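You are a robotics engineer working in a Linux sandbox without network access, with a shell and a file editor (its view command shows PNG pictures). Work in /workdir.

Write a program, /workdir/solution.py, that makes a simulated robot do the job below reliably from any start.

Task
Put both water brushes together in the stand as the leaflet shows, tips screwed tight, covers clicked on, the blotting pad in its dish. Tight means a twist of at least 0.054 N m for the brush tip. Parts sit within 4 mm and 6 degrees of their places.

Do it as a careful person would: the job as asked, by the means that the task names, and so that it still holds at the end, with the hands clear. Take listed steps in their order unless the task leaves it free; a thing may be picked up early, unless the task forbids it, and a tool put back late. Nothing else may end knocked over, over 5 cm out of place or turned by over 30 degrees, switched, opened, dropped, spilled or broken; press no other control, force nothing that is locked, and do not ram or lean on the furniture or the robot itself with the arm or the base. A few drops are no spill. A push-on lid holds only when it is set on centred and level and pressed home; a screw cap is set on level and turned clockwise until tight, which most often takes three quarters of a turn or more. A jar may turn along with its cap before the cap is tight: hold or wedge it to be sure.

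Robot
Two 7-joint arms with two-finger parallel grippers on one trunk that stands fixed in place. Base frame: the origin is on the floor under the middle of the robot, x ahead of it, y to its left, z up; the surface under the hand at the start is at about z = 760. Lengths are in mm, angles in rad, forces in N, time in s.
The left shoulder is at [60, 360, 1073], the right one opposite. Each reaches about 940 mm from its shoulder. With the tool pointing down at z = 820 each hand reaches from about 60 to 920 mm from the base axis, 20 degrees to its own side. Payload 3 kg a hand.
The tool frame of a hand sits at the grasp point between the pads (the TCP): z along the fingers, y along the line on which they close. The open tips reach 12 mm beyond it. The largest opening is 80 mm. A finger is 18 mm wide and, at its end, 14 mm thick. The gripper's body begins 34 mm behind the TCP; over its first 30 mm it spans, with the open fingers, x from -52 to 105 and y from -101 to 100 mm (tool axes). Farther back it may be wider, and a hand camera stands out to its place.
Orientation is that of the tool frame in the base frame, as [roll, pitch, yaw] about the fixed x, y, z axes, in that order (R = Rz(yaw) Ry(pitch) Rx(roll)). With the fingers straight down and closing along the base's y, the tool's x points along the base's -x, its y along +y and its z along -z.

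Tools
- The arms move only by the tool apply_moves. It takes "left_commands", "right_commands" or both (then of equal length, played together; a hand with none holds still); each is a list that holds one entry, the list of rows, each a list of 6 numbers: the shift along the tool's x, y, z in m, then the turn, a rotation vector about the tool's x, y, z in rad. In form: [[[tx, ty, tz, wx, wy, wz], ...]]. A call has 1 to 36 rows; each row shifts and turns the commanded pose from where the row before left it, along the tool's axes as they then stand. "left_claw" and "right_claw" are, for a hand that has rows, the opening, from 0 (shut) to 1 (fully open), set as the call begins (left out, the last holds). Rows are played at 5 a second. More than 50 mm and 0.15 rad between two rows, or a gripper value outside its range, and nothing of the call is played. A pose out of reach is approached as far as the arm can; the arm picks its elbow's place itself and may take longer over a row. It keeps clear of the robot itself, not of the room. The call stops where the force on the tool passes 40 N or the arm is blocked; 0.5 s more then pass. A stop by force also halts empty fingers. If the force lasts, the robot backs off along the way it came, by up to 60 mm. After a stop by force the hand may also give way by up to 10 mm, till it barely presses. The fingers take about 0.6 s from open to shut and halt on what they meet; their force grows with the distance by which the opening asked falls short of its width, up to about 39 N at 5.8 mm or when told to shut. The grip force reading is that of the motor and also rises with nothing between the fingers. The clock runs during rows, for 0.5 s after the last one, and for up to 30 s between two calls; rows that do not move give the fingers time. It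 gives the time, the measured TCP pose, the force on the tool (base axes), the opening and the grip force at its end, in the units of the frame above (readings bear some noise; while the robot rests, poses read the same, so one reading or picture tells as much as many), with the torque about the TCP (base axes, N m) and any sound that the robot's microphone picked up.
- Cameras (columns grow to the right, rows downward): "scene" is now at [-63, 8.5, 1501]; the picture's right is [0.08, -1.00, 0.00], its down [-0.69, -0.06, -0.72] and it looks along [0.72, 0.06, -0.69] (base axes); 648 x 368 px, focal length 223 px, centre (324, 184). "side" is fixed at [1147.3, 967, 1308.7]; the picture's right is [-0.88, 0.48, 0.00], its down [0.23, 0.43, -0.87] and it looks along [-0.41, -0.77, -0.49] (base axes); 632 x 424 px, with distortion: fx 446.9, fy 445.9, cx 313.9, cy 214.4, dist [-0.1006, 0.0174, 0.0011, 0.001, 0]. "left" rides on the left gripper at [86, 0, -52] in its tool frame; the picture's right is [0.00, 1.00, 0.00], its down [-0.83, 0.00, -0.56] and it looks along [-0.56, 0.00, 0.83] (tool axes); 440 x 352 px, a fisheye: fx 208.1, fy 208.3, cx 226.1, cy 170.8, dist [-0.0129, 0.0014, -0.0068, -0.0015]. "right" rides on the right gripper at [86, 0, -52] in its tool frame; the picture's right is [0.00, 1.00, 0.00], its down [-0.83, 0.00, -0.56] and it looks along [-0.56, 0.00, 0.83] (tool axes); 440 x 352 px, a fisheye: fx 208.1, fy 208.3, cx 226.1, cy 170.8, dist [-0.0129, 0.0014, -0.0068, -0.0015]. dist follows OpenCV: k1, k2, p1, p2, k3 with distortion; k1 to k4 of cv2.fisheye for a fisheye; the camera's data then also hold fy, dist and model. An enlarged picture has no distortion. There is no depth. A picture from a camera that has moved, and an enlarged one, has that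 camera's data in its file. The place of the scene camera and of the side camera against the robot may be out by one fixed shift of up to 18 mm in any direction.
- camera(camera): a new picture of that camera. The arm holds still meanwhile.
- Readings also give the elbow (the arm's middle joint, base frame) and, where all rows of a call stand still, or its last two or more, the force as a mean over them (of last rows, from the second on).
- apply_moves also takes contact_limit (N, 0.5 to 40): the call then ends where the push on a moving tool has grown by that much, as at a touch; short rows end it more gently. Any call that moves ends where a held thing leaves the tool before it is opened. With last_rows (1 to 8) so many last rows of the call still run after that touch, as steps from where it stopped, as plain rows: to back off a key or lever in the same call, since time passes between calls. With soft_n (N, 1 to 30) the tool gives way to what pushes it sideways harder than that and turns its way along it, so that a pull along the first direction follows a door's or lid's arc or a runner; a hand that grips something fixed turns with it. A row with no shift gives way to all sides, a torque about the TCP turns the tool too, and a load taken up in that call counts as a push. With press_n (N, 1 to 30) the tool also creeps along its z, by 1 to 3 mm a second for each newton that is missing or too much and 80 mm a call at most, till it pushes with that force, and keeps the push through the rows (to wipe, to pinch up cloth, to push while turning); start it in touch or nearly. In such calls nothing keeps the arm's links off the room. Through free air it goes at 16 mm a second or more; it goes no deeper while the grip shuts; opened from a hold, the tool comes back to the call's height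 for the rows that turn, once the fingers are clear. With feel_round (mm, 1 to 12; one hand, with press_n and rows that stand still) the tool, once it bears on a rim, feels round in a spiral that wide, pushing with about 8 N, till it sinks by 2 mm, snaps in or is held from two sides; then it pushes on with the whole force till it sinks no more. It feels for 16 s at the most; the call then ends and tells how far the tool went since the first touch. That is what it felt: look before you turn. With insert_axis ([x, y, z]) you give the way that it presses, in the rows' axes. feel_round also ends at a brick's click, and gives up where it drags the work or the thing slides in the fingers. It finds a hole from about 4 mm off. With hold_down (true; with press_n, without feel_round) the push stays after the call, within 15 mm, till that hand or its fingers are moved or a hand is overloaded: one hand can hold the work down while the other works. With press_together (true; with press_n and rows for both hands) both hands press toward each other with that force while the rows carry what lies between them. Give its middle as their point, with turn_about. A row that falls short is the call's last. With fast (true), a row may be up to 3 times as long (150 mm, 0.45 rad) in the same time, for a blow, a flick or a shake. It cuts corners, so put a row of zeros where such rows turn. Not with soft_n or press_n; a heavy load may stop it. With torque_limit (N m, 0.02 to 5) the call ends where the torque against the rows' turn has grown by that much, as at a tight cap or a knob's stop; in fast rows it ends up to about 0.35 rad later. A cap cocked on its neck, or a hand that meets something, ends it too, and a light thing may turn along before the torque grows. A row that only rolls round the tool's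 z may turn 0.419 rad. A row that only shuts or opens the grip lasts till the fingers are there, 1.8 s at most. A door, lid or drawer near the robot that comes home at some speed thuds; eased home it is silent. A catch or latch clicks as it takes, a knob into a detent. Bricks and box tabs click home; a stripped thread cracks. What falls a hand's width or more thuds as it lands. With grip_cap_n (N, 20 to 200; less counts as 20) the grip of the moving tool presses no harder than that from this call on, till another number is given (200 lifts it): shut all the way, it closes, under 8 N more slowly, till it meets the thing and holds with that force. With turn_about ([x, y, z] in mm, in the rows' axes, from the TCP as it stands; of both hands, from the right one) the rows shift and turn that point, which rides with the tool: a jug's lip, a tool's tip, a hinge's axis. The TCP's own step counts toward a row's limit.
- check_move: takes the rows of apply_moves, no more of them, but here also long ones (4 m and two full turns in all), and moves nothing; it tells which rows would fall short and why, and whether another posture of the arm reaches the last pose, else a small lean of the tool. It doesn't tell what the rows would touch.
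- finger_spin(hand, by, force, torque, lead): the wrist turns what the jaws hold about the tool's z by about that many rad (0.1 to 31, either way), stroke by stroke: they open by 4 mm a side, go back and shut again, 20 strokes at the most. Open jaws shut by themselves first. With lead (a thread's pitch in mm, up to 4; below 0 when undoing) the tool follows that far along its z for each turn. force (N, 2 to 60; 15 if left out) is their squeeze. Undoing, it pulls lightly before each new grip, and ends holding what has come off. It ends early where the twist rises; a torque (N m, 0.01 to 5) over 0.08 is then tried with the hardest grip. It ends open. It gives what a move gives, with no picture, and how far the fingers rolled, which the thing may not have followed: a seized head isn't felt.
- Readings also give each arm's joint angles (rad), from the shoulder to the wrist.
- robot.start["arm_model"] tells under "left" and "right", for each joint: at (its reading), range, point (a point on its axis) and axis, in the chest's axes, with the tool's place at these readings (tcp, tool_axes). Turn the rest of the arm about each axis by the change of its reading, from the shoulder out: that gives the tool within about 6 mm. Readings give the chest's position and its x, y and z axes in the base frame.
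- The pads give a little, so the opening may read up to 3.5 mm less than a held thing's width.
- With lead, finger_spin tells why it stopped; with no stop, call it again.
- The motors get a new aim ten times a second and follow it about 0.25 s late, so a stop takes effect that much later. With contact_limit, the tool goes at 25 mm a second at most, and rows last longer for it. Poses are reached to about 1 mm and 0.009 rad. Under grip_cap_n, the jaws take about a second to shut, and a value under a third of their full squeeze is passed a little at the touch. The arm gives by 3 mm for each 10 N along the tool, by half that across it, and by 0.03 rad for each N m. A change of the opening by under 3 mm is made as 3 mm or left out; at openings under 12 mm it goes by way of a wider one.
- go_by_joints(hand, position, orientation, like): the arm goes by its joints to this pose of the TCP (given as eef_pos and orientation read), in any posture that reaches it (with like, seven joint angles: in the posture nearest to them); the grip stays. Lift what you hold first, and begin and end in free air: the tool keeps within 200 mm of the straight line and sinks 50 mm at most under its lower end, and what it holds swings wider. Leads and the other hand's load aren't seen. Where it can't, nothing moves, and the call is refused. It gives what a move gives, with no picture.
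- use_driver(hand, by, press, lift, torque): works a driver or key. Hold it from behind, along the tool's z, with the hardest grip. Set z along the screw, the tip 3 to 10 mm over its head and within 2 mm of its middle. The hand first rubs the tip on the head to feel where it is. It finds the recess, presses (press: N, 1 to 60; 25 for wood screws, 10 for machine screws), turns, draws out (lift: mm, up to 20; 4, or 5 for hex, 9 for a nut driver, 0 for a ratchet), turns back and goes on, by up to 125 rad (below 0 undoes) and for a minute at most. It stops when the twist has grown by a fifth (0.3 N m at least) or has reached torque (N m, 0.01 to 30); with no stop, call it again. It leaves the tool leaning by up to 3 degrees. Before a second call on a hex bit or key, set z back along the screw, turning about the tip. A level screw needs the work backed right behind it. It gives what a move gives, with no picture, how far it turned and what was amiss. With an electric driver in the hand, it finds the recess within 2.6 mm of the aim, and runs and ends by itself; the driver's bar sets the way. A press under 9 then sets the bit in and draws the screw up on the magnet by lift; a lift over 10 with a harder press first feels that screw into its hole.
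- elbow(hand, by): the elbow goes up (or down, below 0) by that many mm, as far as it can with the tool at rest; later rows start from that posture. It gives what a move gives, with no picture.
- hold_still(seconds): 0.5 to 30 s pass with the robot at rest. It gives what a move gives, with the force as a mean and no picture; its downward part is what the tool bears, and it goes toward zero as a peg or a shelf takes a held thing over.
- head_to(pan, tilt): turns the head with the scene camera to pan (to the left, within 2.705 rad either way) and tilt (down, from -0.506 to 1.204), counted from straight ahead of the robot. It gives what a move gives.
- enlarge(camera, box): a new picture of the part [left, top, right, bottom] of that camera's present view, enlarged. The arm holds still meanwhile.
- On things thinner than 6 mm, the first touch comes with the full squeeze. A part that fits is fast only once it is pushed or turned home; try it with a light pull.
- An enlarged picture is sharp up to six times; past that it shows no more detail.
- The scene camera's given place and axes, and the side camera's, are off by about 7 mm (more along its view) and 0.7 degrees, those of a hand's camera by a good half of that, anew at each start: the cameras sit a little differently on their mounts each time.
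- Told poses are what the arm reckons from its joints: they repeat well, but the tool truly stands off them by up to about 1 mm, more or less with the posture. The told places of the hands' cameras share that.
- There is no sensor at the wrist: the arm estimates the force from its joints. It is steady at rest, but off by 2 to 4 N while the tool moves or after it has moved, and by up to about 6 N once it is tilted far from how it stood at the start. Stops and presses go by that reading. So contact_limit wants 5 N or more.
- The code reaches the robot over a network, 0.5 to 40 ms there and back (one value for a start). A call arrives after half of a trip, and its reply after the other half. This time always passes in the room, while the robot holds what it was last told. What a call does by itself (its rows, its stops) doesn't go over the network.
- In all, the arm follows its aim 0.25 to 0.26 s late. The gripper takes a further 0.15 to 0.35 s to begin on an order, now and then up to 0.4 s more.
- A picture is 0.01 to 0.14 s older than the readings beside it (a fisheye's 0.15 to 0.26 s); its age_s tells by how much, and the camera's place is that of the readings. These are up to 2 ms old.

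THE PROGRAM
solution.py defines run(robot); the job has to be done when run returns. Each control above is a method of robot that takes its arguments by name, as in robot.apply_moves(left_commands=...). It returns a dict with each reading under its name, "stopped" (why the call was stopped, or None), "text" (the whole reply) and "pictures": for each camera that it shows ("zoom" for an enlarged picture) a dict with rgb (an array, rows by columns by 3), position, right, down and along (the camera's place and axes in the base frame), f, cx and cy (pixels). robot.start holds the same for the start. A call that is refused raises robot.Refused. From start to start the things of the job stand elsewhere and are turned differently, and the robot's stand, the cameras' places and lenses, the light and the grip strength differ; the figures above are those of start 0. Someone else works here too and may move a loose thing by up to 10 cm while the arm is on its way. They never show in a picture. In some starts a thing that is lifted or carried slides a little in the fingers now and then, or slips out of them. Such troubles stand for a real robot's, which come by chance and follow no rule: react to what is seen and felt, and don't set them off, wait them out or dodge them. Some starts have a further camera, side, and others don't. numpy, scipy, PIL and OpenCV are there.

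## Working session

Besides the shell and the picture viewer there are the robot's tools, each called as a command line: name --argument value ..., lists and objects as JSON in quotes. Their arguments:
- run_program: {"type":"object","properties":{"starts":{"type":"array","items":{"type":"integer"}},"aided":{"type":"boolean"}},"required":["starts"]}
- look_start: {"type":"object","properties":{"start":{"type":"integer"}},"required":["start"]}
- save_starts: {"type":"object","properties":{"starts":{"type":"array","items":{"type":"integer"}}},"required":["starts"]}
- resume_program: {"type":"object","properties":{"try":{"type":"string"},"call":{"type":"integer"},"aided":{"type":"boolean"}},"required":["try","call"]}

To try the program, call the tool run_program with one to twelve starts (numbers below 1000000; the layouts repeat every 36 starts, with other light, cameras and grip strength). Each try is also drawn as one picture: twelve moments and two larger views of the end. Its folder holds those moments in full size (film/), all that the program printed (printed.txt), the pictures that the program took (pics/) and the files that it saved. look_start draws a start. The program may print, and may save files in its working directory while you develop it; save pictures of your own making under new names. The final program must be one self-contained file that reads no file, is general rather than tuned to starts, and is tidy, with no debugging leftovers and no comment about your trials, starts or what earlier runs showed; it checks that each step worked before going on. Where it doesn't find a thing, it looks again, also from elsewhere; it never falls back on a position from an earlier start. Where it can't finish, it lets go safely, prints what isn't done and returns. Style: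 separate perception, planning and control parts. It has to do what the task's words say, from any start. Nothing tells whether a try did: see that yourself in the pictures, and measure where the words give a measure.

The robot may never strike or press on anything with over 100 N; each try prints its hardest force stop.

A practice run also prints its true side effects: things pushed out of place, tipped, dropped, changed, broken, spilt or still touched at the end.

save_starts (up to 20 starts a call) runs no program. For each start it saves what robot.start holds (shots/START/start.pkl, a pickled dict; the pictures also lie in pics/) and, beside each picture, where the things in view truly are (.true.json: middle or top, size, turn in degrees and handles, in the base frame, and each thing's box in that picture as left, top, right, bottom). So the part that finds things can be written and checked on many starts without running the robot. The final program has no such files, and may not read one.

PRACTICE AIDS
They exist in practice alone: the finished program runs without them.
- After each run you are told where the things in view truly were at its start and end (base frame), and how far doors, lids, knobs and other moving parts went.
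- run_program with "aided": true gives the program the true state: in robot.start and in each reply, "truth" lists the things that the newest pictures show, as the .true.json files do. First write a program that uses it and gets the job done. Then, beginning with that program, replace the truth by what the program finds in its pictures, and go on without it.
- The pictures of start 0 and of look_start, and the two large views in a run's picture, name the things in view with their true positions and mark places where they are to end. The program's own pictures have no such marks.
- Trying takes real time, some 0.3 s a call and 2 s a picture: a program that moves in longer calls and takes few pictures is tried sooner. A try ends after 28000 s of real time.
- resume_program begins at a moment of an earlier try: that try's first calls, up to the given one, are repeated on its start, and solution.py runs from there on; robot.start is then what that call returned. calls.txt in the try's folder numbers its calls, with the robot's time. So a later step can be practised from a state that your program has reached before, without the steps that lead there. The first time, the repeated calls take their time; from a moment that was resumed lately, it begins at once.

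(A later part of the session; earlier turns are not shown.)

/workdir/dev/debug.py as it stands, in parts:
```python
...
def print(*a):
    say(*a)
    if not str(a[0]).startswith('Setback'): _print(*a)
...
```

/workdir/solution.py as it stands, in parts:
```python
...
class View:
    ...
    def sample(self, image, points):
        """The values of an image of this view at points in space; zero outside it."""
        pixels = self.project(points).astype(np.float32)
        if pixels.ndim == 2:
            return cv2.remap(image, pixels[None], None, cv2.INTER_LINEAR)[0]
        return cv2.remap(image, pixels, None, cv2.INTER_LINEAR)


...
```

run_program --starts '[534492,883110,357212,352668,14277,8022,259168,974456,887695,667326,448286,953548]'

```text
start 534492: the program ran to its end; ended at 1462 s after 924 calls; force stops 0; side effects: none; picture: runs/049_start534492/film.png
truly, at the start (base frame, mm): blotting pad middle [789.0, 183.0, 777.0], turned 61.0 degrees; brush barrel middle [740.0, 179.0, 780.0], turned 180.0 degrees; brush barrel middle [740.0, -120.0, 780.0], turned 0.0 degrees; brush tip middle [646.0, -179.0, 771.0], turned -100.0 degrees; brush cover middle [746.0, 266.0, 770.0], turned 135.0 degrees; brush tip middle [794.0, -154.0, 770.0], turned 19.0 degrees; brush cover middle [620.0, -64.0, 773.0], turned 37.0 degrees; water brush leaflet middle [668.0, 528.0, 893.0], turned -89.0 degrees; project board middle [700.0, 30.0, 770.0], turned -90.0 degrees; brush stand middle [730.0, 26.0, 783.0], turned -90.0 degrees; blank white card middle [867.0, -166.0, 765.0], its own corners [[825.0, -222.0, 765.0], [907.0, -223.0, 765.0], [909.0, -110.0, 765.0], [827.0, -109.0, 765.0]], 100% lying open; sponge middle [880.0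, -325.0, 776.0]
truly, at the end (base frame, mm): blotting pad middle [731.0, -24.0, 785.0], turned 0.0 degrees; brush barrel middle [730.0, 80.0, 821.0], turned 94.0 degrees; brush barrel middle [730.0, 30.0, 821.0], turned 91.0 degrees; brush tip middle [730.0, 80.0, 889.0], turned -145.0 degrees; brush cover middle [730.0, 80.0, 901.0], turned 105.0 degrees; brush tip middle [730.0, 30.0, 889.0], turned 171.0 degrees; brush cover middle [730.0, 30.0, 901.0], turned -165.0 degrees; water brush leaflet middle [668.0, 528.0, 893.0], turned -89.0 degrees
truly, parts that move: embossing folder turns from 0 (shut) to 104 (open) degrees: -0 at the start, -0 to -0 on the way, -0 at the end; press bed slides from 0 (shut) to 235 (open) mm: 0 at the start, 0 to 0 on the way, 0 at the end
Done.

start 883110: the program ran to its end; ended at 1393 s after 912 calls; force stops 0; side effects: none; picture: runs/049_start883110/film.png
truly, at the start (base frame, mm): blotting pad middle [601.0, -76.0, 776.0], turned 39.0 degrees; brush barrel middle [740.0, 80.0, 780.0], turned -180.0 degrees; brush barrel middle [740.0, -220.0, 780.0], turned 0.0 degrees; brush tip middle [771.0, -221.0, 772.0], turned -75.0 degrees; brush cover middle [667.0, 63.0, 774.0], turned 58.0 degrees; brush tip middle [794.0, 2.0, 770.0], turned 111.0 degrees; brush cover middle [665.0, -43.0, 774.0], turned 97.0 degrees; brush stand middle [730.0, -73.0, 783.0], turned -90.0 degrees; project board middle [700.0, -70.0, 770.0], turned -90.0 degrees; water brush leaflet middle [679.0, 432.0, 893.0], turned -93.0 degrees; blank white card middle [867.0, -266.0, 765.0], its own corners [[825.0, -322.0, 765.0], [907.0, -323.0, 765.0], [909.0, -210.0, 765.0], [827.0, -209.0, 765.0]], 100%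 lying open
truly, at the end (base frame, mm): blotting pad middle [729.0, -122.0, 785.0], turned -90.0 degrees; brush barrel middle [731.0, -20.0, 821.0], turned 90.0 degrees; brush barrel middle [730.0, -71.0, 821.0], turned 89.0 degrees; brush tip middle [731.0, -20.0, 889.0], turned 170.0 degrees; brush cover middle [731.0, -20.0, 901.0], turned -179.0 degrees; brush tip middle [730.0, -71.0, 889.0], turned -148.0 degrees; brush cover middle [730.0, -71.0, 901.0], turned 76.0 degrees; water brush leaflet middle [679.0, 432.0, 893.0], turned -93.0 degrees
Done.

start 357212: the program ran to its end; ended at 1366 s after 910 calls; force stops 0; side effects: none; picture: runs/049_start357212/film.png
truly, at the start (base frame, mm): blotting pad middle [689.0, -169.0, 777.0], turned 134.0 degrees; brush barrel middle [790.0, 80.0, 780.0], turned -180.0 degrees; brush barrel middle [790.0, -220.0, 780.0], turned 0.0 degrees; brush tip middle [682.0, -19.0, 772.0], turned 148.0 degrees; brush cover middle [740.0, 38.0, 773.0], turned -65.0 degrees; brush tip middle [851.0, 36.0, 771.0], turned -41.0 degrees; brush cover middle [839.0, -208.0, 773.0], turned 37.0 degrees; brush stand middle [780.0, -73.0, 783.0], turned -90.0 degrees; project board middle [750.0, -70.0, 770.0], turned -90.0 degrees; water brush leaflet middle [746.0, 391.0, 893.0], turned -93.0 degrees
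truly, at the end (base frame, mm): blotting pad middle [780.0, -124.0, 785.0], turned -90.0 degrees; brush barrel middle [780.0, -21.0, 821.0], turned 89.0 degrees; brush barrel middle [780.0, -70.0, 821.0], turned 93.0 degrees; brush tip middle [780.0, -21.0, 889.0], turned 143.0 degrees; brush cover middle [780.0, -21.0, 901.0], turned 168.0 degrees; brush tip middle [780.0, -70.0, 889.0], turned -178.0 degrees; brush cover middle [780.0, -70.0, 901.0], turned -166.0 degrees
Done.

start 352668: the program ran to its end; ended at 1406 s after 888 calls; force stops 0; side effects: none; picture: runs/049_start352668/film.png
truly, at the start (base frame, mm): blotting pad middle [653.0, -65.0, 776.0], turned -16.0 degrees; brush barrel middle [790.0, 130.0, 780.0], turned 180.0 degrees; brush barrel middle [790.0, -170.0, 780.0], turned 0.0 degrees; brush tip middle [859.0, 232.0, 766.0], turned 3.0 degrees; brush cover middle [707.0, 47.0, 773.0], turned -106.0 degrees; brush tip middle [658.0, 62.0, 771.0], turned 113.0 degrees; brush cover middle [729.0, -290.0, 768.0], turned -37.0 degrees; project board middle [750.0, -20.0, 770.0], turned -90.0 degrees; brush stand middle [780.0, -23.0, 783.0], turned -90.0 degrees; water brush leaflet middle [758.0, 475.0, 893.0], turned -88.0 degrees; water brush middle [914.0, 31.0, 772.0], turned 146.0 degrees
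truly, at the end (base frame, mm): blotting pad middle [780.0, -73.0, 785.0], turned 0.0 degrees; brush barrel middle [780.0, 30.0, 821.0], turned 90.0 degrees; brush barrel middle [780.0, -20.0, 821.0], turned 90.0 degrees; brush tip middle [780.0, 30.0, 889.0], turned 78.0 degrees; brush cover middle [780.0, 30.0, 901.0], turned 165.0 degrees; brush tip middle [780.0, -20.0, 889.0], turned 163.0 degrees; brush cover middle [780.0, -20.0, 901.0], turned -55.0 degrees; water brush leaflet middle [758.0, 475.0, 893.0], turned -88.0 degrees
Done.

start 14277: the program ran to its end; ended at 1690 s after 1025 calls; force stops 0; side effects: none; picture: runs/049_start14277/film.png
truly, at the start (base frame, mm): blotting pad middle [598.0, 110.0, 777.0], turned -72.0 degrees; brush barrel middle [690.0, 179.0, 780.0], turned 180.0 degrees; brush barrel middle [690.0, -120.0, 780.0], turned 0.0 degrees; brush tip middle [595.0, 267.0, 766.0], turned 89.0 degrees; brush cover middle [743.0, 100.0, 773.0], turned -33.0 degrees; brush tip middle [555.0, -60.0, 770.0], turned -174.0 degrees; brush cover middle [735.0, -92.0, 774.0], turned 10.0 degrees; water brush leaflet middle [627.0, 497.0, 893.0], turned -90.0 degrees; brush stand middle [680.0, 26.0, 783.0], turned -90.0 degrees; project board middle [650.0, 30.0, 770.0], turned -90.0 degrees; pen cap middle [846.0, 200.0, 771.0], turned -103.0 degrees; pen cap middle [856.0, 211.0, 771.0], turned 74.0 degrees; pen cap middle [860.0, 225.0, 771.0], turned -95.0 degrees; blank white card middle [817.0, -166.0, 765.0], its own corners [[775.0, -222.0, 765.0], [857.0, -223.0, 765.0], [859.0, -110.0, 765.0], [777.0, -109.0, 765.0]], 100% lying open; water brush middle [814.0, 81.0, 772.0], turned 146.0 degrees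; blue card middle [835.0, 385.0, 760.0], its own corners [[776.0, 422.0, 760.0], [781.0, 340.0, 760.0], [894.0, 348.0, 760.0], [889.0, 430.0, 760.0]], 100% lying open
truly, at the end (base frame, mm): blotting pad middle [680.0, -24.0, 785.0], turned 0.0 degrees; brush barrel middle [681.0, 80.0, 821.0], turned 90.0 degrees; brush barrel middle [680.0, 31.0, 821.0], turned 90.0 degrees; brush tip middle [681.0, 80.0, 889.0], turned -79.0 degrees; brush cover middle [681.0, 80.0, 901.0], turned 171.0 degrees; brush tip middle [680.0, 31.0, 889.0], turned -163.0 degrees; brush cover middle [680.0, 31.0, 901.0], turned 160.0 degrees; water brush leaflet middle [627.0, 497.0, 893.0], turned -90.0 degrees
truly, parts that move: embossing folder turns from 0 (shut) to 104 (open) degrees: -0 at the start, -0 to -0 on the way, -0 at the end; press bed slides from 0 (shut) to 235 (open) mm: 0 at the start, 0 to 0 on the way, 0 at the end
Setback: the magenta pad is no longer where it was.
Done.

start 8022: the program ran to its end; ended at 1497 s after 976 calls; force stops 0; side effects: none; picture: runs/049_start8022/film.png
truly, at the start (base frame, mm): blotting pad middle [601.0, -76.0, 776.0], turned 39.0 degrees; brush barrel middle [740.0, 79.0, 780.0], turned 180.0 degrees; brush barrel middle [740.0, -220.0, 780.0], turned 0.0 degrees; brush tip middle [771.0, -222.0, 772.0], turned -75.0 degrees; brush cover middle [667.0, 63.0, 774.0], turned 58.0 degrees; brush tip middle [794.0, 1.0, 770.0], turned 111.0 degrees; brush cover middle [665.0, -43.0, 774.0], turned 97.0 degrees; water brush leaflet middle [679.0, 432.0, 893.0], turned -93.0 degrees; brush stand middle [730.0, -74.0, 783.0], turned -90.0 degrees; pen cap middle [886.0, 146.0, 771.0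], turned -105.0 degrees; project board middle [700.0, -70.0, 770.0], turned -90.0 degrees; pen cap middle [896.0, 100.0, 771.0], turned -103.0 degrees; pen cap middle [903.0, 154.0, 771.0], turned 72.0 degrees; water brush middle [864.0, -19.0, 772.0], turned 146.0 degrees; blue card middle [885.0, 285.0, 760.0], its own corners [[826.0, 322.0, 760.0], [831.0, 240.0, 760.0], [944.0, 248.0, 760.0], [939.0, 330.0, 760.0]], 100% lying open; brush head middle [920.0, 22.0, 772.0], turned 149.0 degrees
truly, at the end (base frame, mm): blotting pad middle [730.0, -122.0, 785.0], turned -90.0 degrees; brush barrel middle [731.0, -21.0, 821.0], turned 90.0 degrees; brush barrel middle [730.0, -71.0, 821.0], turned 92.0 degrees; brush tip middle [731.0, -21.0, 889.0], turned 171.0 degrees; brush cover middle [731.0, -21.0, 901.0], turned -167.0 degrees; brush tip middle [730.0, -71.0, 889.0], turned -144.0 degrees; brush cover middle [730.0, -71.0, 901.0], turned 132.0 degrees; water brush leaflet middle [679.0, 432.0, 893.0], turned -93.0 degrees
Done.

start 259168: the program ran to its end; ended at 1584 s after 1002 calls; force stops 0; side effects: none; picture: runs/049_start259168/film.png
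truly, at the start (base frame, mm): blotting pad middle [544.0, -156.0, 777.0], turned -105.0 degrees; brush barrel middle [640.0, 29.0, 780.0], turned 180.0 degrees; brush barrel middle [640.0, -270.0, 780.0], turned 0.0 degrees; brush tip middle [592.0, 71.0, 772.0], turned 68.0 degrees; brush cover middle [594.0, 32.0, 774.0], turned 38.0 degrees; brush tip middle [511.0, -18.0, 771.0], turned -175.0 degrees; brush cover middle [568.0, -239.0, 774.0], turned 50.0 degrees; project board middle [600.0, -120.0, 770.0], turned -90.0 degrees; brush stand middle [630.0, -124.0, 783.0], turned -90.0 degrees; blank white card middle [767.0, -316.0, 765.0], its own corners [[725.0, -372.0, 765.0], [807.0, -373.0, 765.0], [809.0, -260.0, 765.0], [727.0, -259.0, 765.0]], 100% lying open
truly, at the end (base frame, mm): blotting pad middle [630.0, -173.0, 785.0], turned -90.0 degrees; brush barrel middle [630.0, -71.0, 821.0], turned 90.0 degrees; brush barrel middle [630.0, -120.0, 821.0], turned 92.0 degrees; brush tip middle [630.0, -71.0, 889.0], turned -122.0 degrees; brush cover middle [630.0, -71.0, 901.0], turned 168.0 degrees; brush tip middle [630.0, -120.0, 889.0], turned 168.0 degrees; brush cover middle [630.0, -120.0, 901.0], turned -177.0 degrees; water brush leaflet middle [603.0, 377.0, 893.0], turned -86.0 degrees
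Done.

start 974456: the program ran to its end; ended at 1339 s after 844 calls; force stops 0; side effects: none; picture: runs/049_start974456/film.png
truly, at the start (base frame, mm): blotting pad middle [505.0, 208.0, 776.0], turned 17.0 degrees; brush barrel middle [640.0, 179.0, 780.0], turned 180.0 degrees; brush barrel middle [640.0, -120.0, 780.0], turned 0.0 degrees; brush tip middle [595.0, 181.0, 772.0], turned 92.0 degrees; brush cover middle [523.0, 101.0, 773.0], turned -51.0 degrees; brush tip middle [696.0, -153.0, 770.0], turned -174.0 degrees; brush cover middle [551.0, -41.0, 773.0], turned -53.0 degrees; water brush leaflet middle [575.0, 533.0, 893.0], turned -91.0 degrees; project board middle [600.0, 30.0, 770.0], turned -90.0 degrees; brush stand middle [630.0, 26.0, 783.0], turned -90.0 degrees; blank white card middle [767.0, -166.0, 765.0], its own corners [[725.0, -222.0, 765.0], [807.0, -223.0, 765.0], [809.0, -110.0, 765.0], [727.0, -109.0, 765.0]], 100% lying open; blue card middle [785.0, 385.0, 760.0], its own corners [[726.0, 422.0, 760.0], [731.0, 340.0, 760.0], [844.0, 348.0, 760.0], [839.0, 430.0, 760.0]], 100% lying open; pen cap middle [786.0, 246.0, 771.0], turned -105.0 degrees; pen cap middle [803.0, 254.0, 771.0], turned 72.0 degrees; gift box lid middle [785.0, 530.0, 788.0], turned -94.0 degrees; pen cap middle [806.0, 211.0, 771.0], turned 74.0 degrees
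truly, at the end (base frame, mm): blotting pad middle [630.0, -22.0, 785.0], turned -91.0 degrees; brush barrel middle [630.0, 79.0, 821.0], turned 89.0 degrees; brush barrel middle [630.0, 29.0, 821.0], turned 90.0 degrees; brush tip middle [630.0, 79.0, 889.0], turned -171.0 degrees; brush cover middle [630.0, 79.0, 901.0], turned -165.0 degrees; brush tip middle [630.0, 29.0, 889.0], turned 11.0 degrees; brush cover middle [630.0, 29.0, 901.0], turned -165.0 degrees; water brush leaflet middle [575.0, 533.0, 893.0], turned -91.0 degrees
truly, parts that move: heat tool switch slides from 0 (shut) to 8 (open) mm: 0 at the start, 0 to 0 on the way, 0 at the end; embossing folder turns from 0 (shut) to 104 (open) degrees: -0 at the start, -0 to -0 on the way, -0 at the end; press bed slides from 0 (shut) to 235 (open) mm: 0 at the start, 0 to 0 on the way, 0 at the end
Done.

start 887695: the program ran to its end; ended at 1449 s after 894 calls; force stops 0; side effects: none; picture: runs/049_start887695/film.png
truly, at the start (base frame, mm): blotting pad middle [598.0, -151.0, 775.0], turned 154.0 degrees; brush barrel middle [740.0, 129.0, 780.0], turned 180.0 degrees; brush barrel middle [740.0, -170.0, 780.0], turned 0.0 degrees; brush tip middle [703.0, 208.0, 770.0], turned 105.0 degrees; brush cover middle [619.0, 65.0, 773.0], turned -63.0 degrees; brush tip middle [596.0, 99.0, 766.0], turned -154.0 degrees; brush cover middle [618.0, -91.0, 773.0], turned 1.0 degrees; brush stand middle [730.0, -24.0, 783.0], turned -90.0 degrees; project board middle [700.0, -20.0, 770.0], turned -90.0 degrees; water brush leaflet middle [670.0, 477.0, 893.0], turned -91.0 degrees; water brush middle [864.0, 31.0, 772.0], turned 146.0 degrees
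truly, at the end (base frame, mm): blotting pad middle [729.0, -73.0, 785.0], turned 180.0 degrees; brush barrel middle [730.0, 30.0, 821.0], turned 90.0 degrees; brush barrel middle [730.0, -20.0, 821.0], turned 89.0 degrees; brush tip middle [730.0, 30.0, 889.0], turned -171.0 degrees; brush cover middle [730.0, 30.0, 901.0], turned 162.0 degrees; brush tip middle [730.0, -20.0, 889.0], turned -166.0 degrees; brush cover middle [730.0, -20.0, 901.0], turned 166.0 degrees; water brush leaflet middle [670.0, 477.0, 893.0], turned -91.0 degrees
Done.

start 667326: the program ran to its end; ended at 1526 s after 1023 calls; force stops 0; side effects: none; picture: runs/049_start667326/film.png
truly, at the start (base frame, mm): blotting pad middle [601.0, -76.0, 776.0], turned 39.0 degrees; brush barrel middle [740.0, 79.0, 780.0], turned 180.0 degrees; brush barrel middle [740.0, -220.0, 780.0], turned 0.0 degrees; brush tip middle [771.0, -222.0, 772.0], turned -75.0 degrees; brush cover middle [667.0, 63.0, 774.0], turned 58.0 degrees; brush tip middle [794.0, 1.0, 770.0], turned 111.0 degrees; brush cover middle [665.0, -43.0, 774.0], turned 97.0 degrees; water brush leaflet middle [679.0, 432.0, 893.0], turned -93.0 degrees; blank white card middle [867.0, -266.0, 765.0], its own corners [[825.0, -322.0, 765.0], [907.0, -323.0, 765.0], [909.0, -210.0, 765.0], [827.0, -209.0, 765.0]], 100% lying open; project board middle [700.0, -70.0, 770.0], turned -90.0 degrees; brush stand middle [730.0, -74.0, 783.0], turned -90.0 degrees; sponge middle [880.0, -425.0, 776.0]
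truly, at the end (base frame, mm): blotting pad middle [730.0, -123.0, 785.0], turned -90.0 degrees; brush barrel middle [730.0, -20.0, 821.0], turned 91.0 degrees; brush barrel middle [730.0, -71.0, 821.0], turned 90.0 degrees; brush tip middle [730.0, -20.0, 889.0], turned 171.0 degrees; brush cover middle [730.0, -20.0, 901.0], turned 178.0 degrees; brush tip middle [730.0, -71.0, 889.0], turned -144.0 degrees; brush cover middle [730.0, -71.0, 901.0], turned 162.0 degrees; water brush leaflet middle [679.0, 432.0, 893.0], turned -93.0 degrees
Done.

start 448286: the program ran to its end; ended at 1281 s after 847 calls; force stops 0; side effects: none; picture: runs/049_start448286/film.png
truly, at the start (base frame, mm): blotting pad middle [514.0, 144.0, 777.0], turned 0.0 degrees; brush barrel middle [640.0, 229.0, 780.0], turned 180.0 degrees; brush barrel middle [640.0, -70.0, 780.0], turned 0.0 degrees; brush tip middle [596.0, 183.0, 772.0], turned -1.0 degrees; brush cover middle [526.0, 0.0, 773.0], turned 3.0 degrees; brush tip middle [499.0, 265.0, 770.0], turned -175.0 degrees; brush cover middle [541.0, 48.0, 773.0], turned -15.0 degrees; water brush leaflet middle [623.0, 593.0, 893.0], turned -90.0 degrees; brush stand middle [630.0, 76.0, 783.0], turned -90.0 degrees; project board middle [600.0, 80.0, 770.0], turned -90.0 degrees; blue card middle [785.0, 435.0, 760.0], its own corners [[726.0, 472.0, 760.0], [731.0, 390.0, 760.0], [844.0, 398.0, 760.0], [839.0, 480.0, 760.0]], 100% lying open; water brush middle [764.0, 131.0, 772.0], turned 146.0 degrees; harbour brush pen middle [839.0, 280.0, 770.0], turned -105.0 degrees; blank white card middle [767.0, -116.0, 765.0], its own corners [[725.0, -172.0, 765.0], [807.0, -173.0, 765.0],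 [809.0, -60.0, 765.0], [727.0, -59.0, 765.0]], 100% lying open; brush head middle [820.0, 172.0, 772.0], turned 149.0 degrees; lagoon brush pen middle [856.0, 287.0, 770.0], turned 72.0 degrees
truly, at the end (base frame, mm): blotting pad middle [629.0, 27.0, 785.0], turned -90.0 degrees; brush barrel middle [630.0, 129.0, 821.0], turned 90.0 degrees; brush barrel middle [630.0, 79.0, 821.0], turned 92.0 degrees; brush tip middle [630.0, 129.0, 889.0], turned -167.0 degrees; brush cover middle [630.0, 129.0, 901.0], turned -153.0 degrees; brush tip middle [630.0, 79.0, 889.0], turned -169.0 degrees; brush cover middle [630.0, 79.0, 901.0], turned -166.0 degrees; water brush leaflet middle [623.0, 593.0, 893.0], turned -90.0 degrees
truly, parts that move: embossing folder turns from 0 (shut) to 104 (open) degrees: -0 at the start, -0 to -0 on the way, -0 at the end; press bed slides from 0 (shut) to 235 (open) mm: 0 at the start, 0 to 0 on the way, 0 at the end
Done.

start 953548: the program ran to its end; ended at 1331 s after 863 calls; force stops 0; side effects: none; picture: runs/049_start953548/film.png
truly, at the start (base frame, mm): blotting pad middle [683.0, -280.0, 777.0], turned -128.0 degrees; brush barrel middle [790.0, 30.0, 780.0], turned -180.0 degrees; brush barrel middle [790.0, -270.0, 780.0], turned 0.0 degrees; brush tip middle [635.0, -102.0, 766.0], turned -44.0 degrees; brush cover middle [688.0, -194.0, 774.0], turned 21.0 degrees; brush tip middle [667.0, -37.0, 772.0], turned 139.0 degrees; brush cover middle [838.0, -257.0, 774.0], turned -21.0 degrees; project board middle [750.0, -120.0, 770.0], turned -90.0 degrees; brush stand middle [780.0, -123.0, 783.0], turned -90.0 degrees
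truly, at the end (base frame, mm): blotting pad middle [780.0, -174.0, 785.0], turned 0.0 degrees; brush barrel middle [780.0, -70.0, 821.0], turned 91.0 degrees; brush barrel middle [780.0, -120.0, 821.0], turned 89.0 degrees; brush tip middle [780.0, -70.0, 889.0], turned -55.0 degrees; brush cover middle [780.0, -70.0, 901.0], turned -165.0 degrees; brush tip middle [780.0, -120.0, 889.0], turned 162.0 degrees; brush cover middle [780.0, -120.0, 901.0], turned 63.0 degrees
Done.
```

```bash
cd /workdir; python3 - <<'EOF'
import glob,random
from PIL import Image,ImageDraw
m=Image.new('RGB',(1280,960))
for i,r in enumerate(sorted(glob.glob('runs/049_start*'))):
    f=sorted(glob.glob(r+'/pics/*zoom.png'),key=lambda p:int(p.split('/')[-1].split('_')[0]))[-1]
    im=Image.open(f).convert('RGB').resize((320,320)); ImageDraw.Draw(im).text((4,4),r[14:]+' '+f.split('/')[-1],fill='yellow'); m.paste(im,(320*(i%4),320*(i//4)))
m.save('/tmp/m.png')
r=random.SystemRandom(); L=r.sample([2,5,6,9,17,18,19,22,23,25,26,27,28,31,32,33,34,35],12); print(L,[36*r.randrange(100,27000)+l for l in L])
EOF
md5sum solution.py
```

```text
[27, 18, 23, 9, 35, 28, 34, 22, 26, 17, 25, 31] [184599, 81774, 473783, 338517, 745955, 845164, 628486, 558598, 613754, 639377, 35197, 254911]
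77a20aad9c4f59063e15a8cb45843652  solution.py
```

View /tmp/m.png

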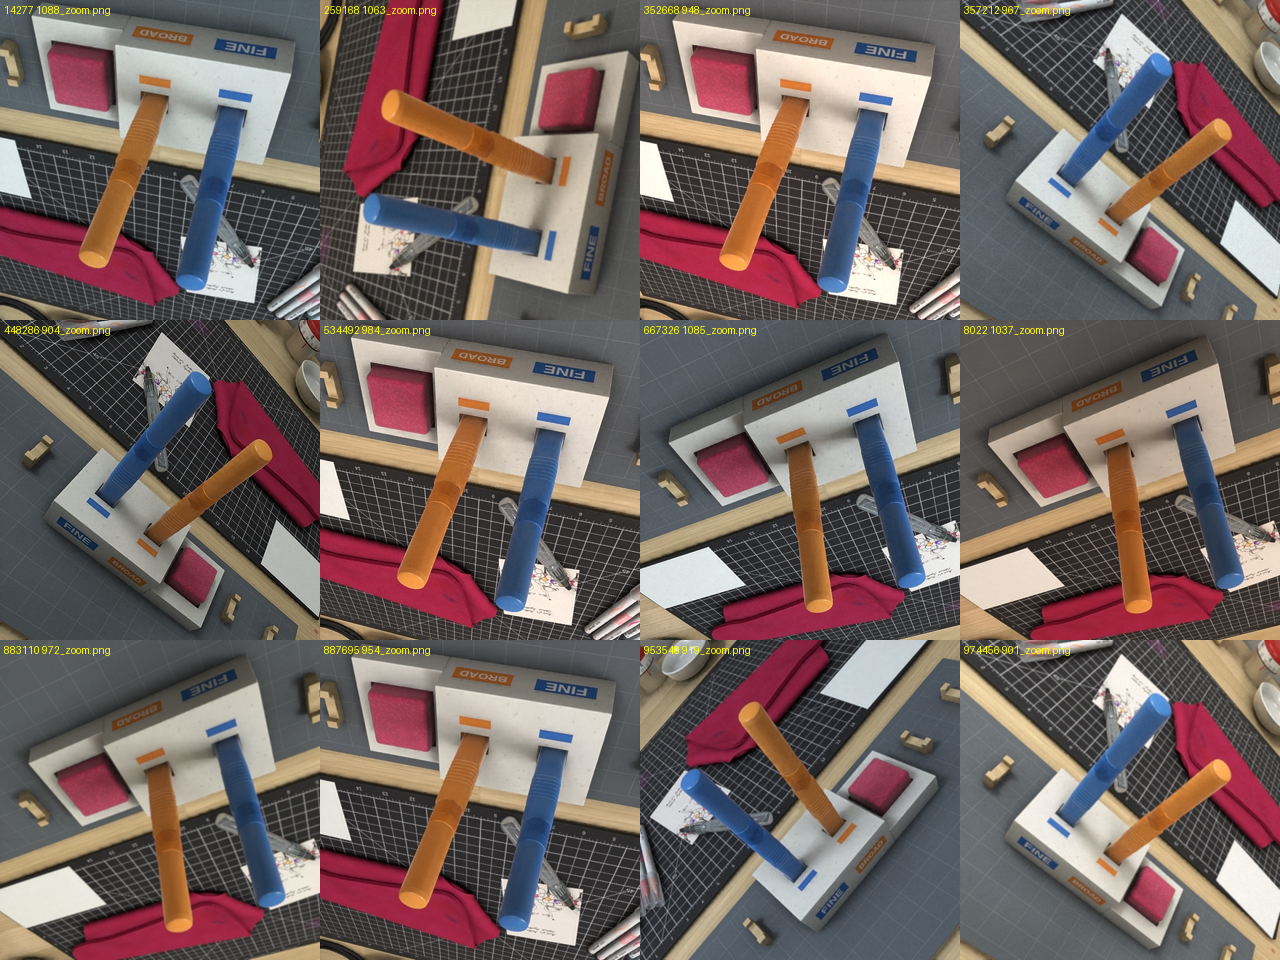

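run_program --starts '[184599,81774,473783,338517,745955,845164,628486,558598,613754,639377,35197,254911]'

```text
start 184599: the program ran to its end; ended at 1498 s after 984 calls; force stops 0; side effects: none; picture: runs/050_start184599/film.png
truly, at the start (base frame, mm): blotting pad middle [637.0, 199.0, 777.0], turned 90.0 degrees; brush barrel middle [690.0, 179.0, 780.0], turned 180.0 degrees; brush barrel middle [690.0, -120.0, 780.0], turned 0.0 degrees; brush tip middle [552.0, 215.0, 769.0], turned 113.0 degrees; brush cover middle [614.0, -54.0, 773.0], turned -28.0 degrees; brush tip middle [600.0, -166.0, 772.0], turned -107.0 degrees; brush cover middle [584.0, -210.0, 767.0], turned -107.0 degrees; water brush leaflet middle [623.0, 483.0, 893.0], turned -88.0 degrees; sponge middle [830.0, -325.0, 776.0]; blank white card middle [817.0, -166.0, 765.0], its own corners [[775.0, -222.0, 765.0], [857.0, -223.0, 765.0], [859.0, -110.0, 765.0], [777.0, -109.0, 765.0]], 100% lying open; brush stand middle [680.0, 26.0, 783.0], turned -90.0 degrees; project board middle [650.0, 30.0, 770.0], turned -90.0 degrees
truly, at the end (base frame, mm): blotting pad middle [681.0, -23.0, 785.0], turned 179.0 degrees; brush barrel middle [680.0, 80.0, 821.0], turned 95.0 degrees; brush barrel middle [680.0, 31.0, 821.0], turned 90.0 degrees; brush tip middle [680.0, 80.0, 889.0], turned 167.0 degrees; brush cover middle [680.0, 80.0, 901.0], turned 163.0 degrees; brush tip middle [680.0, 31.0, 889.0], turned 174.0 degrees; brush cover middle [680.0, 31.0, 901.0], turned 165.0 degrees; water brush leaflet middle [623.0, 483.0, 893.0], turned -88.0 degrees
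truly, parts that move: embossing folder turns from 0 (shut) to 104 (open) degrees: -0 at the start, -0 to -0 on the way, -0 at the end; press bed slides from 0 (shut) to 235 (open) mm: 0 at the start, 0 to 0 on the way, 0 at the end
Setback: the orange cover is no longer where it was.
Done.

start 81774: the program ran to its end; ended at 1430 s after 967 calls; force stops 0; side effects: none; picture: runs/050_start81774/film.png
truly, at the start (base frame, mm): blotting pad middle [593.0, 4.0, 777.0], turned 53.0 degrees; brush barrel middle [690.0, 79.0, 780.0], turned 180.0 degrees; brush barrel middle [690.0, -220.0, 780.0], turned 0.0 degrees; brush tip middle [628.0, -229.0, 772.0], turned -140.0 degrees; brush cover middle [641.0, 90.0, 774.0], turned -5.0 degrees; brush tip middle [623.0, -83.0, 772.0], turned -58.0 degrees; brush cover middle [573.0, -88.0, 774.0], turned -30.0 degrees; water brush leaflet middle [630.0, 435.0, 893.0], turned -86.0 degrees; brush stand middle [680.0, -74.0, 783.0], turned -90.0 degrees; project board middle [650.0, -70.0, 770.0], turned -90.0 degrees; blue card middle [835.0, 285.0, 760.0], its own corners [[776.0, 322.0, 760.0], [781.0, 240.0, 760.0], [894.0, 248.0, 760.0], [889.0, 330.0, 760.0]], 100% lying open; harbour brush pen middle [889.0, 130.0, 770.0], turned -105.0 degrees; water brush middle [814.0, -19.0, 772.0], turned 146.0 degrees; brush head middle [870.0, 22.0, 772.0], turned 149.0 degrees; lagoon brush pen middle [906.0, 137.0, 770.0], turned 72.0 degrees; melon brush pen middle [899.0, 86.0, 770.0], turned -103.0 degrees
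truly, at the end (base frame, mm): blotting pad middle [680.0, -124.0, 785.0], turned -90.0 degrees; brush barrel middle [681.0, -21.0, 821.0], turned 88.0 degrees; brush barrel middle [680.0, -71.0, 821.0], turned 90.0 degrees; brush tip middle [681.0, -20.0, 889.0], turned -172.0 degrees; brush cover middle [681.0, -20.0, 901.0], turned -165.0 degrees; brush tip middle [680.0, -71.0, 889.0], turned -169.0 degrees; brush cover middle [680.0, -71.0, 901.0], turned -165.0 degrees; water brush leaflet middle [630.0, 435.0, 893.0], turned -86.0 degrees
Done.

start 473783: the program ran to its end; ended at 1388 s after 869 calls; force stops 0; side effects: none; picture: runs/050_start473783/film.png
truly, at the start (base frame, mm): blotting pad middle [506.0, 57.0, 776.0], turned 65.0 degrees; brush barrel middle [640.0, 229.0, 780.0], turned 180.0 degrees; brush barrel middle [640.0, -70.0, 780.0], turned 0.0 degrees; brush tip middle [590.0, 193.0, 772.0], turned -168.0 degrees; brush cover middle [488.0, 273.0, 768.0], turned 160.0 degrees; brush tip middle [587.0, 267.0, 772.0], turned 48.0 degrees; brush cover middle [581.0, -46.0, 773.0], turned 6.0 degrees; sponge middle [780.0, -275.0, 776.0]; brush stand middle [630.0, 76.0, 783.0], turned -90.0 degrees; water brush leaflet middle [599.0, 604.0, 893.0], turned -91.0 degrees; blank white card middle [767.0, -116.0, 765.0], its own corners [[725.0, -172.0, 765.0], [807.0, -173.0, 765.0], [809.0, -60.0, 765.0], [727.0, -59.0, 765.0]], 100% lying open; project board middle [600.0, 80.0, 770.0], turned -90.0 degrees; blue card middle [785.0, 435.0, 760.0], its own corners [[726.0, 472.0, 760.0], [731.0, 390.0, 760.0], [844.0, 398.0, 760.0], [839.0, 480.0, 760.0]], 100% lying open; water brush middle [764.0,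 131.0, 772.0], turned 146.0 degrees; harbour brush pen middle [839.0, 280.0, 770.0], turned -105.0 degrees; brush head middle [820.0, 172.0, 772.0], turned 149.0 degrees
truly, at the end (base frame, mm): blotting pad middle [631.0, 26.0, 785.0], turned 90.0 degrees; brush barrel middle [630.0, 130.0, 821.0], turned 88.0 degrees; brush barrel middle [630.0, 80.0, 821.0], turned 90.0 degrees; brush tip middle [630.0, 130.0, 889.0], turned -159.0 degrees; brush cover middle [630.0, 130.0, 901.0], turned 111.0 degrees; brush tip middle [630.0, 80.0, 889.0], turned 147.0 degrees; brush cover middle [630.0, 80.0, 901.0], turned 166.0 degrees; water brush leaflet middle [599.0, 604.0, 893.0], turned -91.0 degrees
truly, parts that move: embossing folder turns from 0 (shut) to 104 (open) degrees: -0 at the start, -0 to -0 on the way, -0 at the end; press bed slides from 0 (shut) to 235 (open) mm: 0 at the start, 0 to 0 on the way, 0 at the end
Done.

start 338517: the program ran to its end; ended at 1387 s after 879 calls; force stops 0; side effects: none; picture: runs/050_start338517/film.png
truly, at the start (base frame, mm): blotting pad middle [653.0, 112.0, 776.0], turned -63.0 degrees; brush barrel middle [790.0, 130.0, 780.0], turned 180.0 degrees; brush barrel middle [790.0, -170.0, 780.0], turned 0.0 degrees; brush tip middle [821.0, 113.0, 772.0], turned -74.0 degrees; brush cover middle [737.0, 159.0, 773.0], turned -73.0 degrees; brush tip middle [718.0, -107.0, 772.0], turned -45.0 degrees; brush cover middle [729.0, -228.0, 773.0], turned -2.0 degrees; water brush leaflet middle [730.0, 446.0, 893.0], turned -95.0 degrees; brush stand middle [780.0, -23.0, 783.0], turned -90.0 degrees; project board middle [750.0, -20.0, 770.0], turned -90.0 degrees; pen cap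 middle [936.0, 196.0, 771.0], turned -105.0 degrees; blue card middle [935.0, 335.0, 760.0], its own corners [[876.0, 372.0, 760.0], [881.0, 290.0, 760.0], [994.0, 298.0, 760.0], [989.0, 380.0, 760.0]], 100% lying open
truly, at the end (base frame, mm): blotting pad middle [781.0, -72.0, 785.0], turned -90.0 degrees; brush barrel middle [780.0, 31.0, 821.0], turned 90.0 degrees; brush barrel middle [780.0, -20.0, 821.0], turned 92.0 degrees; brush tip middle [780.0, 31.0, 889.0], turned 170.0 degrees; brush cover middle [780.0, 31.0, 901.0], turned 165.0 degrees; brush tip middle [780.0, -19.0, 889.0], turned -143.0 degrees; brush cover middle [780.0, -19.0, 901.0], turned 163.0 degrees; water brush leaflet middle [730.0, 446.0, 893.0], turned -95.0 degrees
Done.

start 745955: the program ran to its end; ended at 1388 s after 922 calls; force stops 0; side effects: none; picture: runs/050_start745955/film.png
truly, at the start (base frame, mm): blotting pad middle [604.0, -200.0, 775.0], turned -138.0 degrees; brush barrel middle [690.0, 179.0, 780.0], turned 180.0 degrees; brush barrel middle [690.0, -120.0, 780.0], turned 0.0 degrees; brush tip middle [727.0, 156.0, 772.0], turned -167.0 degrees; brush cover middle [593.0, -19.0, 773.0], turned 6.0 degrees; brush tip middle [605.0, 62.0, 772.0], turned -163.0 degrees; brush cover middle [644.0, -140.0, 773.0], turned 74.0 degrees; brush stand middle [680.0, 26.0, 783.0], turned -90.0 degrees; project board middle [650.0, 30.0, 770.0], turned -90.0 degrees; sponge middle [830.0, -325.0, 776.0]; water brush middle [814.0, 81.0, 772.0], turned 146.0 degrees; blank white card middle [817.0, -166.0, 765.0], its own corners [[775.0, -222.0, 765.0], [857.0, -223.0, 765.0], [859.0, -110.0, 765.0], [777.0, -109.0, 765.0]],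 100% lying open; pen cap middle [846.0, 200.0, 771.0], turned -103.0 degrees; pen cap middle [836.0, 246.0, 771.0], turned -105.0 degrees; pen cap middle [856.0, 211.0, 771.0], turned 74.0 degrees; brush head middle [870.0, 122.0, 772.0], turned 149.0 degrees
truly, at the end (base frame, mm): blotting pad middle [680.0, -22.0, 785.0], turned 0.0 degrees; brush barrel middle [681.0, 80.0, 821.0], turned 92.0 degrees; brush barrel middle [680.0, 30.0, 821.0], turned 91.0 degrees; brush tip middle [681.0, 80.0, 889.0], turned 173.0 degrees; brush cover middle [681.0, 80.0, 901.0], turned 165.0 degrees; brush tip middle [680.0, 31.0, 889.0], turned -154.0 degrees; brush cover middle [680.0, 31.0, 901.0], turned -166.0 degrees; water brush leaflet middle [649.0, 509.0, 893.0], turned -92.0 degrees
truly, parts that move: embossing folder turns from 0 (shut) to 104 (open) degrees: -0 at the start, -0 to -0 on the way, -0 at the end; press bed slides from 0 (shut) to 235 (open) mm: 0 at the start, 0 to 0 on the way, 0 at the end
Done.

start 845164: the program ran to its end; ended at 1392 s after 920 calls; force stops 0; side effects: none; picture: runs/050_start845164/film.png
truly, at the start (base frame, mm): blotting pad middle [651.0, 96.0, 775.0], turned 112.0 degrees; brush barrel middle [790.0, 180.0, 780.0], turned 180.0 degrees; brush barrel middle [790.0, -120.0, 780.0], turned 0.0 degrees; brush tip middle [846.0, 103.0, 770.0], turned 12.0 degrees; brush cover middle [859.0, 251.0, 767.0], turned 13.0 degrees; brush tip middle [832.0, -196.0, 770.0], turned -162.0 degrees; brush cover middle [739.0, -165.0, 773.0], turned -42.0 degrees; project board middle [750.0, 30.0, 770.0], turned -90.0 degrees; brush stand middle [780.0, 27.0, 783.0], turned -90.0 degrees
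truly, at the end (base frame, mm): blotting pad middle [779.0, -23.0, 785.0], turned -180.0 degrees; brush barrel middle [780.0, 80.0, 821.0], turned 91.0 degrees; brush barrel middle [780.0, 31.0, 821.0], turned 89.0 degrees; brush tip middle [780.0, 80.0, 889.0], turned -145.0 degrees; brush cover middle [780.0, 80.0, 901.0], turned 15.0 degrees; brush tip middle [780.0, 31.0, 889.0], turned 88.0 degrees; brush cover middle [780.0, 31.0, 901.0], turned 166.0 degrees; water brush leaflet middle [736.0, 557.0, 893.0], turned -91.0 degrees
truly, parts that move: embossing folder turns from 0 (shut) to 104 (open) degrees: -0 at the start, -0 to -0 on the way, -0 at the end; press bed slides from 0 (shut) to 235 (open) mm: 0 at the start, 0 to 0 on the way, 0 at the end
Done.

start 628486: the program ran to its end; ended at 1468 s after 945 calls; force stops 0; side effects: none; picture: runs/050_start628486/film.png
truly, at the start (base frame, mm): blotting pad middle [611.0, 12.0, 777.0], turned 158.0 degrees; brush barrel middle [740.0, 179.0, 780.0], turned 180.0 degrees; brush barrel middle [740.0, -120.0, 780.0], turned 0.0 degrees; brush tip middle [788.0, 166.0, 771.0], turned 37.0 degrees; brush cover middle [775.0, 204.0, 773.0], turned -51.0 degrees; brush tip middle [664.0, 165.0, 772.0], turned -21.0 degrees; brush cover middle [665.0, 100.0, 774.0], turned 33.0 degrees; brush stand middle [730.0, 26.0, 783.0], turned -90.0 degrees; water brush leaflet middle [705.0, 539.0, 893.0], turned -91.0 degrees; project board middle [700.0, 30.0, 770.0], turned -90.0 degrees; pen cap middle [886.0, 246.0, 771.0], turned -105.0 degrees; pen cap middle [896.0, 200.0, 771.0], turned -103.0 degrees; pen cap middle [903.0, 254.0, 771.0], turned 72.0 degrees; pen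 cap middle [910.0, 225.0, 771.0], turned -95.0 degrees; water brush middle [864.0, 81.0, 772.0], turned 146.0 degrees; blue card middle [885.0, 385.0, 760.0], its own corners [[826.0, 422.0, 760.0], [831.0, 340.0, 760.0], [944.0, 348.0, 760.0], [939.0, 430.0, 760.0]], 100% lying open
truly, at the end (base frame, mm): blotting pad middle [730.0, -22.0, 785.0], turned -90.0 degrees; brush barrel middle [731.0, 79.0, 821.0], turned 91.0 degrees; brush barrel middle [730.0, 30.0, 821.0], turned 89.0 degrees; brush tip middle [731.0, 79.0, 889.0], turned -157.0 degrees; brush cover middle [731.0, 79.0, 901.0], turned -153.0 degrees; brush tip middle [730.0, 30.0, 889.0], turned 161.0 degrees; brush cover middle [731.0, 30.0, 901.0], turned 145.0 degrees; water brush leaflet middle [705.0, 539.0, 893.0], turned -91.0 degrees
truly, parts that move: embossing folder turns from 0 (shut) to 104 (open) degrees: -0 at the start, -0 to -0 on the way, -0 at the end
Done.

start 558598: the program ran to its end; ended at 1359 s after 887 calls; force stops 0; side effects: none; picture: runs/050_start558598/film.png
truly, at the start (base frame, mm): blotting pad middle [689.0, 0.0, 777.0], turned 105.0 degrees; brush barrel middle [790.0, 130.0, 780.0], turned -180.0 degrees; brush barrel middle [790.0, -170.0, 780.0], turned 0.0 degrees; brush tip middle [760.0, 147.0, 772.0], turned 92.0 degrees; brush cover middle [712.0, 88.0, 773.0], turned 72.0 degrees; brush tip middle [829.0, -202.0, 772.0], turned -167.0 degrees; brush cover middle [792.0, -297.0, 768.0], turned 132.0 degrees; project board middle [750.0, -20.0, 770.0], turned -90.0 degrees; brush stand middle [780.0, -23.0, 783.0], turned -90.0 degrees; water brush leaflet middle [724.0, 476.0, 893.0], turned -91.0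 degrees
truly, at the end (base frame, mm): blotting pad middle [780.0, -73.0, 785.0], turned 179.0 degrees; brush barrel middle [781.0, 29.0, 821.0], turned 90.0 degrees; brush barrel middle [781.0, -20.0, 821.0], turned 90.0 degrees; brush tip middle [781.0, 29.0, 889.0], turned 167.0 degrees; brush cover middle [781.0, 29.0, 901.0], turned 165.0 degrees; brush tip middle [781.0, -20.0, 889.0], turned -168.0 degrees; brush cover middle [781.0, -20.0, 901.0], turned -17.0 degrees; water brush leaflet middle [724.0, 476.0, 893.0], turned -91.0 degrees
truly, parts that move: embossing folder turns from 0 (shut) to 104 (open) degrees: -0 at the start, -0 to -0 on the way, -0 at the end; press bed slides from 0 (shut) to 235 (open) mm: 0 at the start, 0 to 0 on the way, 0 at the end
Setback: the magenta pad is no longer where it was.
Done.

start 613754: the program ran to its end; ended at 1362 s after 910 calls; force stops 0; side effects: none; picture: runs/050_start613754/film.png
truly, at the start (base frame, mm): blotting pad middle [550.0, 4.0, 777.0], turned 76.0 degrees; brush barrel middle [640.0, 80.0, 780.0], turned -180.0 degrees; brush barrel middle [640.0, -220.0, 780.0], turned 0.0 degrees; brush tip middle [562.0, -104.0, 772.0], turned -77.0 degrees; brush cover middle [525.0, -88.0, 773.0], turned 27.0 degrees; brush tip middle [690.0, 86.0, 771.0], turned 52.0 degrees; brush cover middle [581.0, -304.0, 771.0], turned -49.0 degrees; water brush leaflet middle [598.0, 459.0, 893.0], turned -96.0 degrees; sponge middle [780.0, -425.0, 776.0]; blank white card middle [767.0, -266.0, 765.0], its own corners [[725.0, -322.0, 765.0], [807.0, -323.0, 765.0], [809.0, -210.0, 765.0], [727.0, -209.0, 765.0]], 100% lying open; brush stand middle [630.0, -73.0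, 783.0], turned -90.0 degrees; project board middle [600.0, -70.0, 770.0], turned -90.0 degrees
truly, at the end (base frame, mm): blotting pad middle [631.0, -122.0, 785.0], turned -180.0 degrees; brush barrel middle [631.0, -20.0, 821.0], turned 91.0 degrees; brush barrel middle [630.0, -69.0, 821.0], turned 92.0 degrees; brush tip middle [631.0, -20.0, 889.0], turned 174.0 degrees; brush cover middle [631.0, -20.0, 901.0], turned -165.0 degrees; brush tip middle [630.0, -69.0, 889.0], turned -159.0 degrees; brush cover middle [630.0, -69.0, 901.0], turned 163.0 degrees; water brush leaflet middle [598.0, 459.0, 893.0], turned -96.0 degrees
truly, parts that move: embossing folder turns from 0 (shut) to 104 (open) degrees: -0 at the start, -0 to -0 on the way, -0 at the end
Done.

start 639377: the program ran to its end; ended at 1364 s after 867 calls; force stops 0; side effects: none; picture: runs/050_start639377/film.png
truly, at the start (base frame, mm): blotting pad middle [539.0, 170.0, 777.0], turned -98.0 degrees; brush barrel middle [640.0, 229.0, 780.0], turned 180.0 degrees; brush barrel middle [640.0, -70.0, 780.0], turned 0.0 degrees; brush tip middle [525.0, 244.0, 772.0], turned 79.0 degrees; brush cover middle [524.0, 283.0, 773.0], turned 54.0 degrees; brush tip middle [573.0, -123.0, 772.0], turned -62.0 degrees; brush cover middle [568.0, -15.0, 773.0], turned 96.0 degrees; water brush leaflet middle [596.0, 561.0, 893.0], turned -88.0 degrees; brush stand middle [630.0, 76.0, 783.0], turned -90.0 degrees; project board middle [600.0, 80.0, 770.0], turned -90.0 degrees; blank white card middle [767.0, -116.0, 765.0], its own corners [[725.0, -172.0, 765.0], [807.0, -173.0, 765.0], [809.0, -60.0, 765.0], [727.0, -59.0, 765.0]], 100% lying open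; sponge middle [780.0, -275.0, 776.0]
truly, at the end (base frame, mm): blotting pad middle [631.0, 26.0, 785.0], turned -90.0 degrees; brush barrel middle [630.0, 130.0, 821.0], turned 86.0 degrees; brush barrel middle [631.0, 80.0, 821.0], turned 90.0 degrees; brush tip middle [631.0, 130.0, 889.0], turned -161.0 degrees; brush cover middle [631.0, 130.0, 901.0], turned -165.0 degrees; brush tip middle [631.0, 80.0, 889.0], turned 158.0 degrees; brush cover middle [631.0, 80.0, 901.0], turned 166.0 degrees; water brush leaflet middle [596.0, 561.0, 893.0], turned -88.0 degrees
truly, parts that move: embossing folder turns from 0 (shut) to 104 (open) degrees: -0 at the start, -0 to -0 on the way, -0 at the end; press bed slides from 0 (shut) to 235 (open) mm: 0 at the start, 0 to 0 on the way, 0 at the end
Done.

start 35197: the program ran to its end; ended at 1537 s after 1031 calls; force stops 0; side effects: none; picture: runs/050_start35197/film.png
truly, at the start (base frame, mm): blotting pad middle [845.0, 105.0, 776.0], turned -163.0 degrees; brush barrel middle [790.0, 130.0, 780.0], turned -180.0 degrees; brush barrel middle [790.0, -170.0, 780.0], turned 0.0 degrees; brush tip middle [826.0, -157.0, 772.0], turned 55.0 degrees; brush cover middle [684.0, -53.0, 774.0], turned -2.0 degrees; brush tip middle [714.0, 29.0, 772.0], turned -143.0 degrees; brush cover middle [831.0, -230.0, 774.0], turned -20.0 degrees; brush stand middle [780.0, -23.0, 783.0], turned -90.0 degrees; project board middle [750.0, -20.0, 770.0], turned -90.0 degrees; water brush middle [914.0, 31.0, 772.0], turned 146.0 degrees; water brush leaflet middle [762.0, 496.0, 893.0], turned -88.0 degrees; pen cap middle [953.0, 204.0, 771.0], turned 72.0 degrees; brush head middle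 [970.0, 72.0, 772.0], turned 149.0 degrees
truly, at the end (base frame, mm): blotting pad middle [781.0, -72.0, 785.0], turned 90.0 degrees; brush barrel middle [780.0, 30.0, 821.0], turned 92.0 degrees; brush barrel middle [781.0, -19.0, 821.0], turned 90.0 degrees; brush tip middle [780.0, 30.0, 889.0], turned -170.0 degrees; brush cover middle [780.0, 30.0, 901.0], turned 165.0 degrees; brush tip middle [781.0, -19.0, 889.0], turned -169.0 degrees; brush cover middle [781.0, -19.0, 901.0], turned -164.0 degrees; water brush leaflet middle [762.0, 496.0, 893.0], turned -88.0 degrees
Done.

start 254911: the program ran to its end; ended at 1508 s after 936 calls; force stops 0; side effects: none; picture: runs/050_start254911/film.png
truly, at the start (base frame, mm): blotting pad middle [598.0, 206.0, 775.0], turned -169.0 degrees; brush barrel middle [740.0, 129.0, 780.0], turned 180.0 degrees; brush barrel middle [740.0, -170.0, 780.0], turned 0.0 degrees; brush tip middle [690.0, 173.0, 772.0], turned 16.0 degrees; brush cover middle [717.0, 212.0, 771.0], turned 24.0 degrees; brush tip middle [796.0, 59.0, 769.0], turned 51.0 degrees; brush cover middle [618.0, -142.0, 773.0], turned 90.0 degrees; water brush leaflet middle [683.0, 463.0, 893.0], turned -90.0 degrees; brush stand middle [730.0, -24.0, 783.0], turned -90.0 degrees; project board middle [700.0, -20.0, 770.0], turned -90.0 degrees; blank white card middle [867.0, -216.0, 765.0], its own corners [[825.0, -272.0, 765.0], [907.0, -273.0, 765.0], [909.0, -160.0, 765.0], [827.0, -159.0, 765.0]], 100% lying open; sponge middle [880.0, -375.0, 776.0]
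truly, at the end (base frame, mm): blotting pad middle [729.0, -75.0, 785.0], turned -89.0 degrees; brush barrel middle [727.0, 27.0, 821.0], turned 92.0 degrees; brush barrel middle [728.0, -22.0, 821.0], turned 93.0 degrees; brush tip middle [727.0, 27.0, 889.0], turned 171.0 degrees; brush cover middle [727.0, 27.0, 901.0], turned 134.0 degrees; brush tip middle [728.0, -22.0, 889.0], turned -56.0 degrees; brush cover middle [728.0, -22.0, 901.0], turned -163.0 degrees; water brush leaflet middle [683.0, 463.0, 893.0], turned -90.0 degrees
Done.
```

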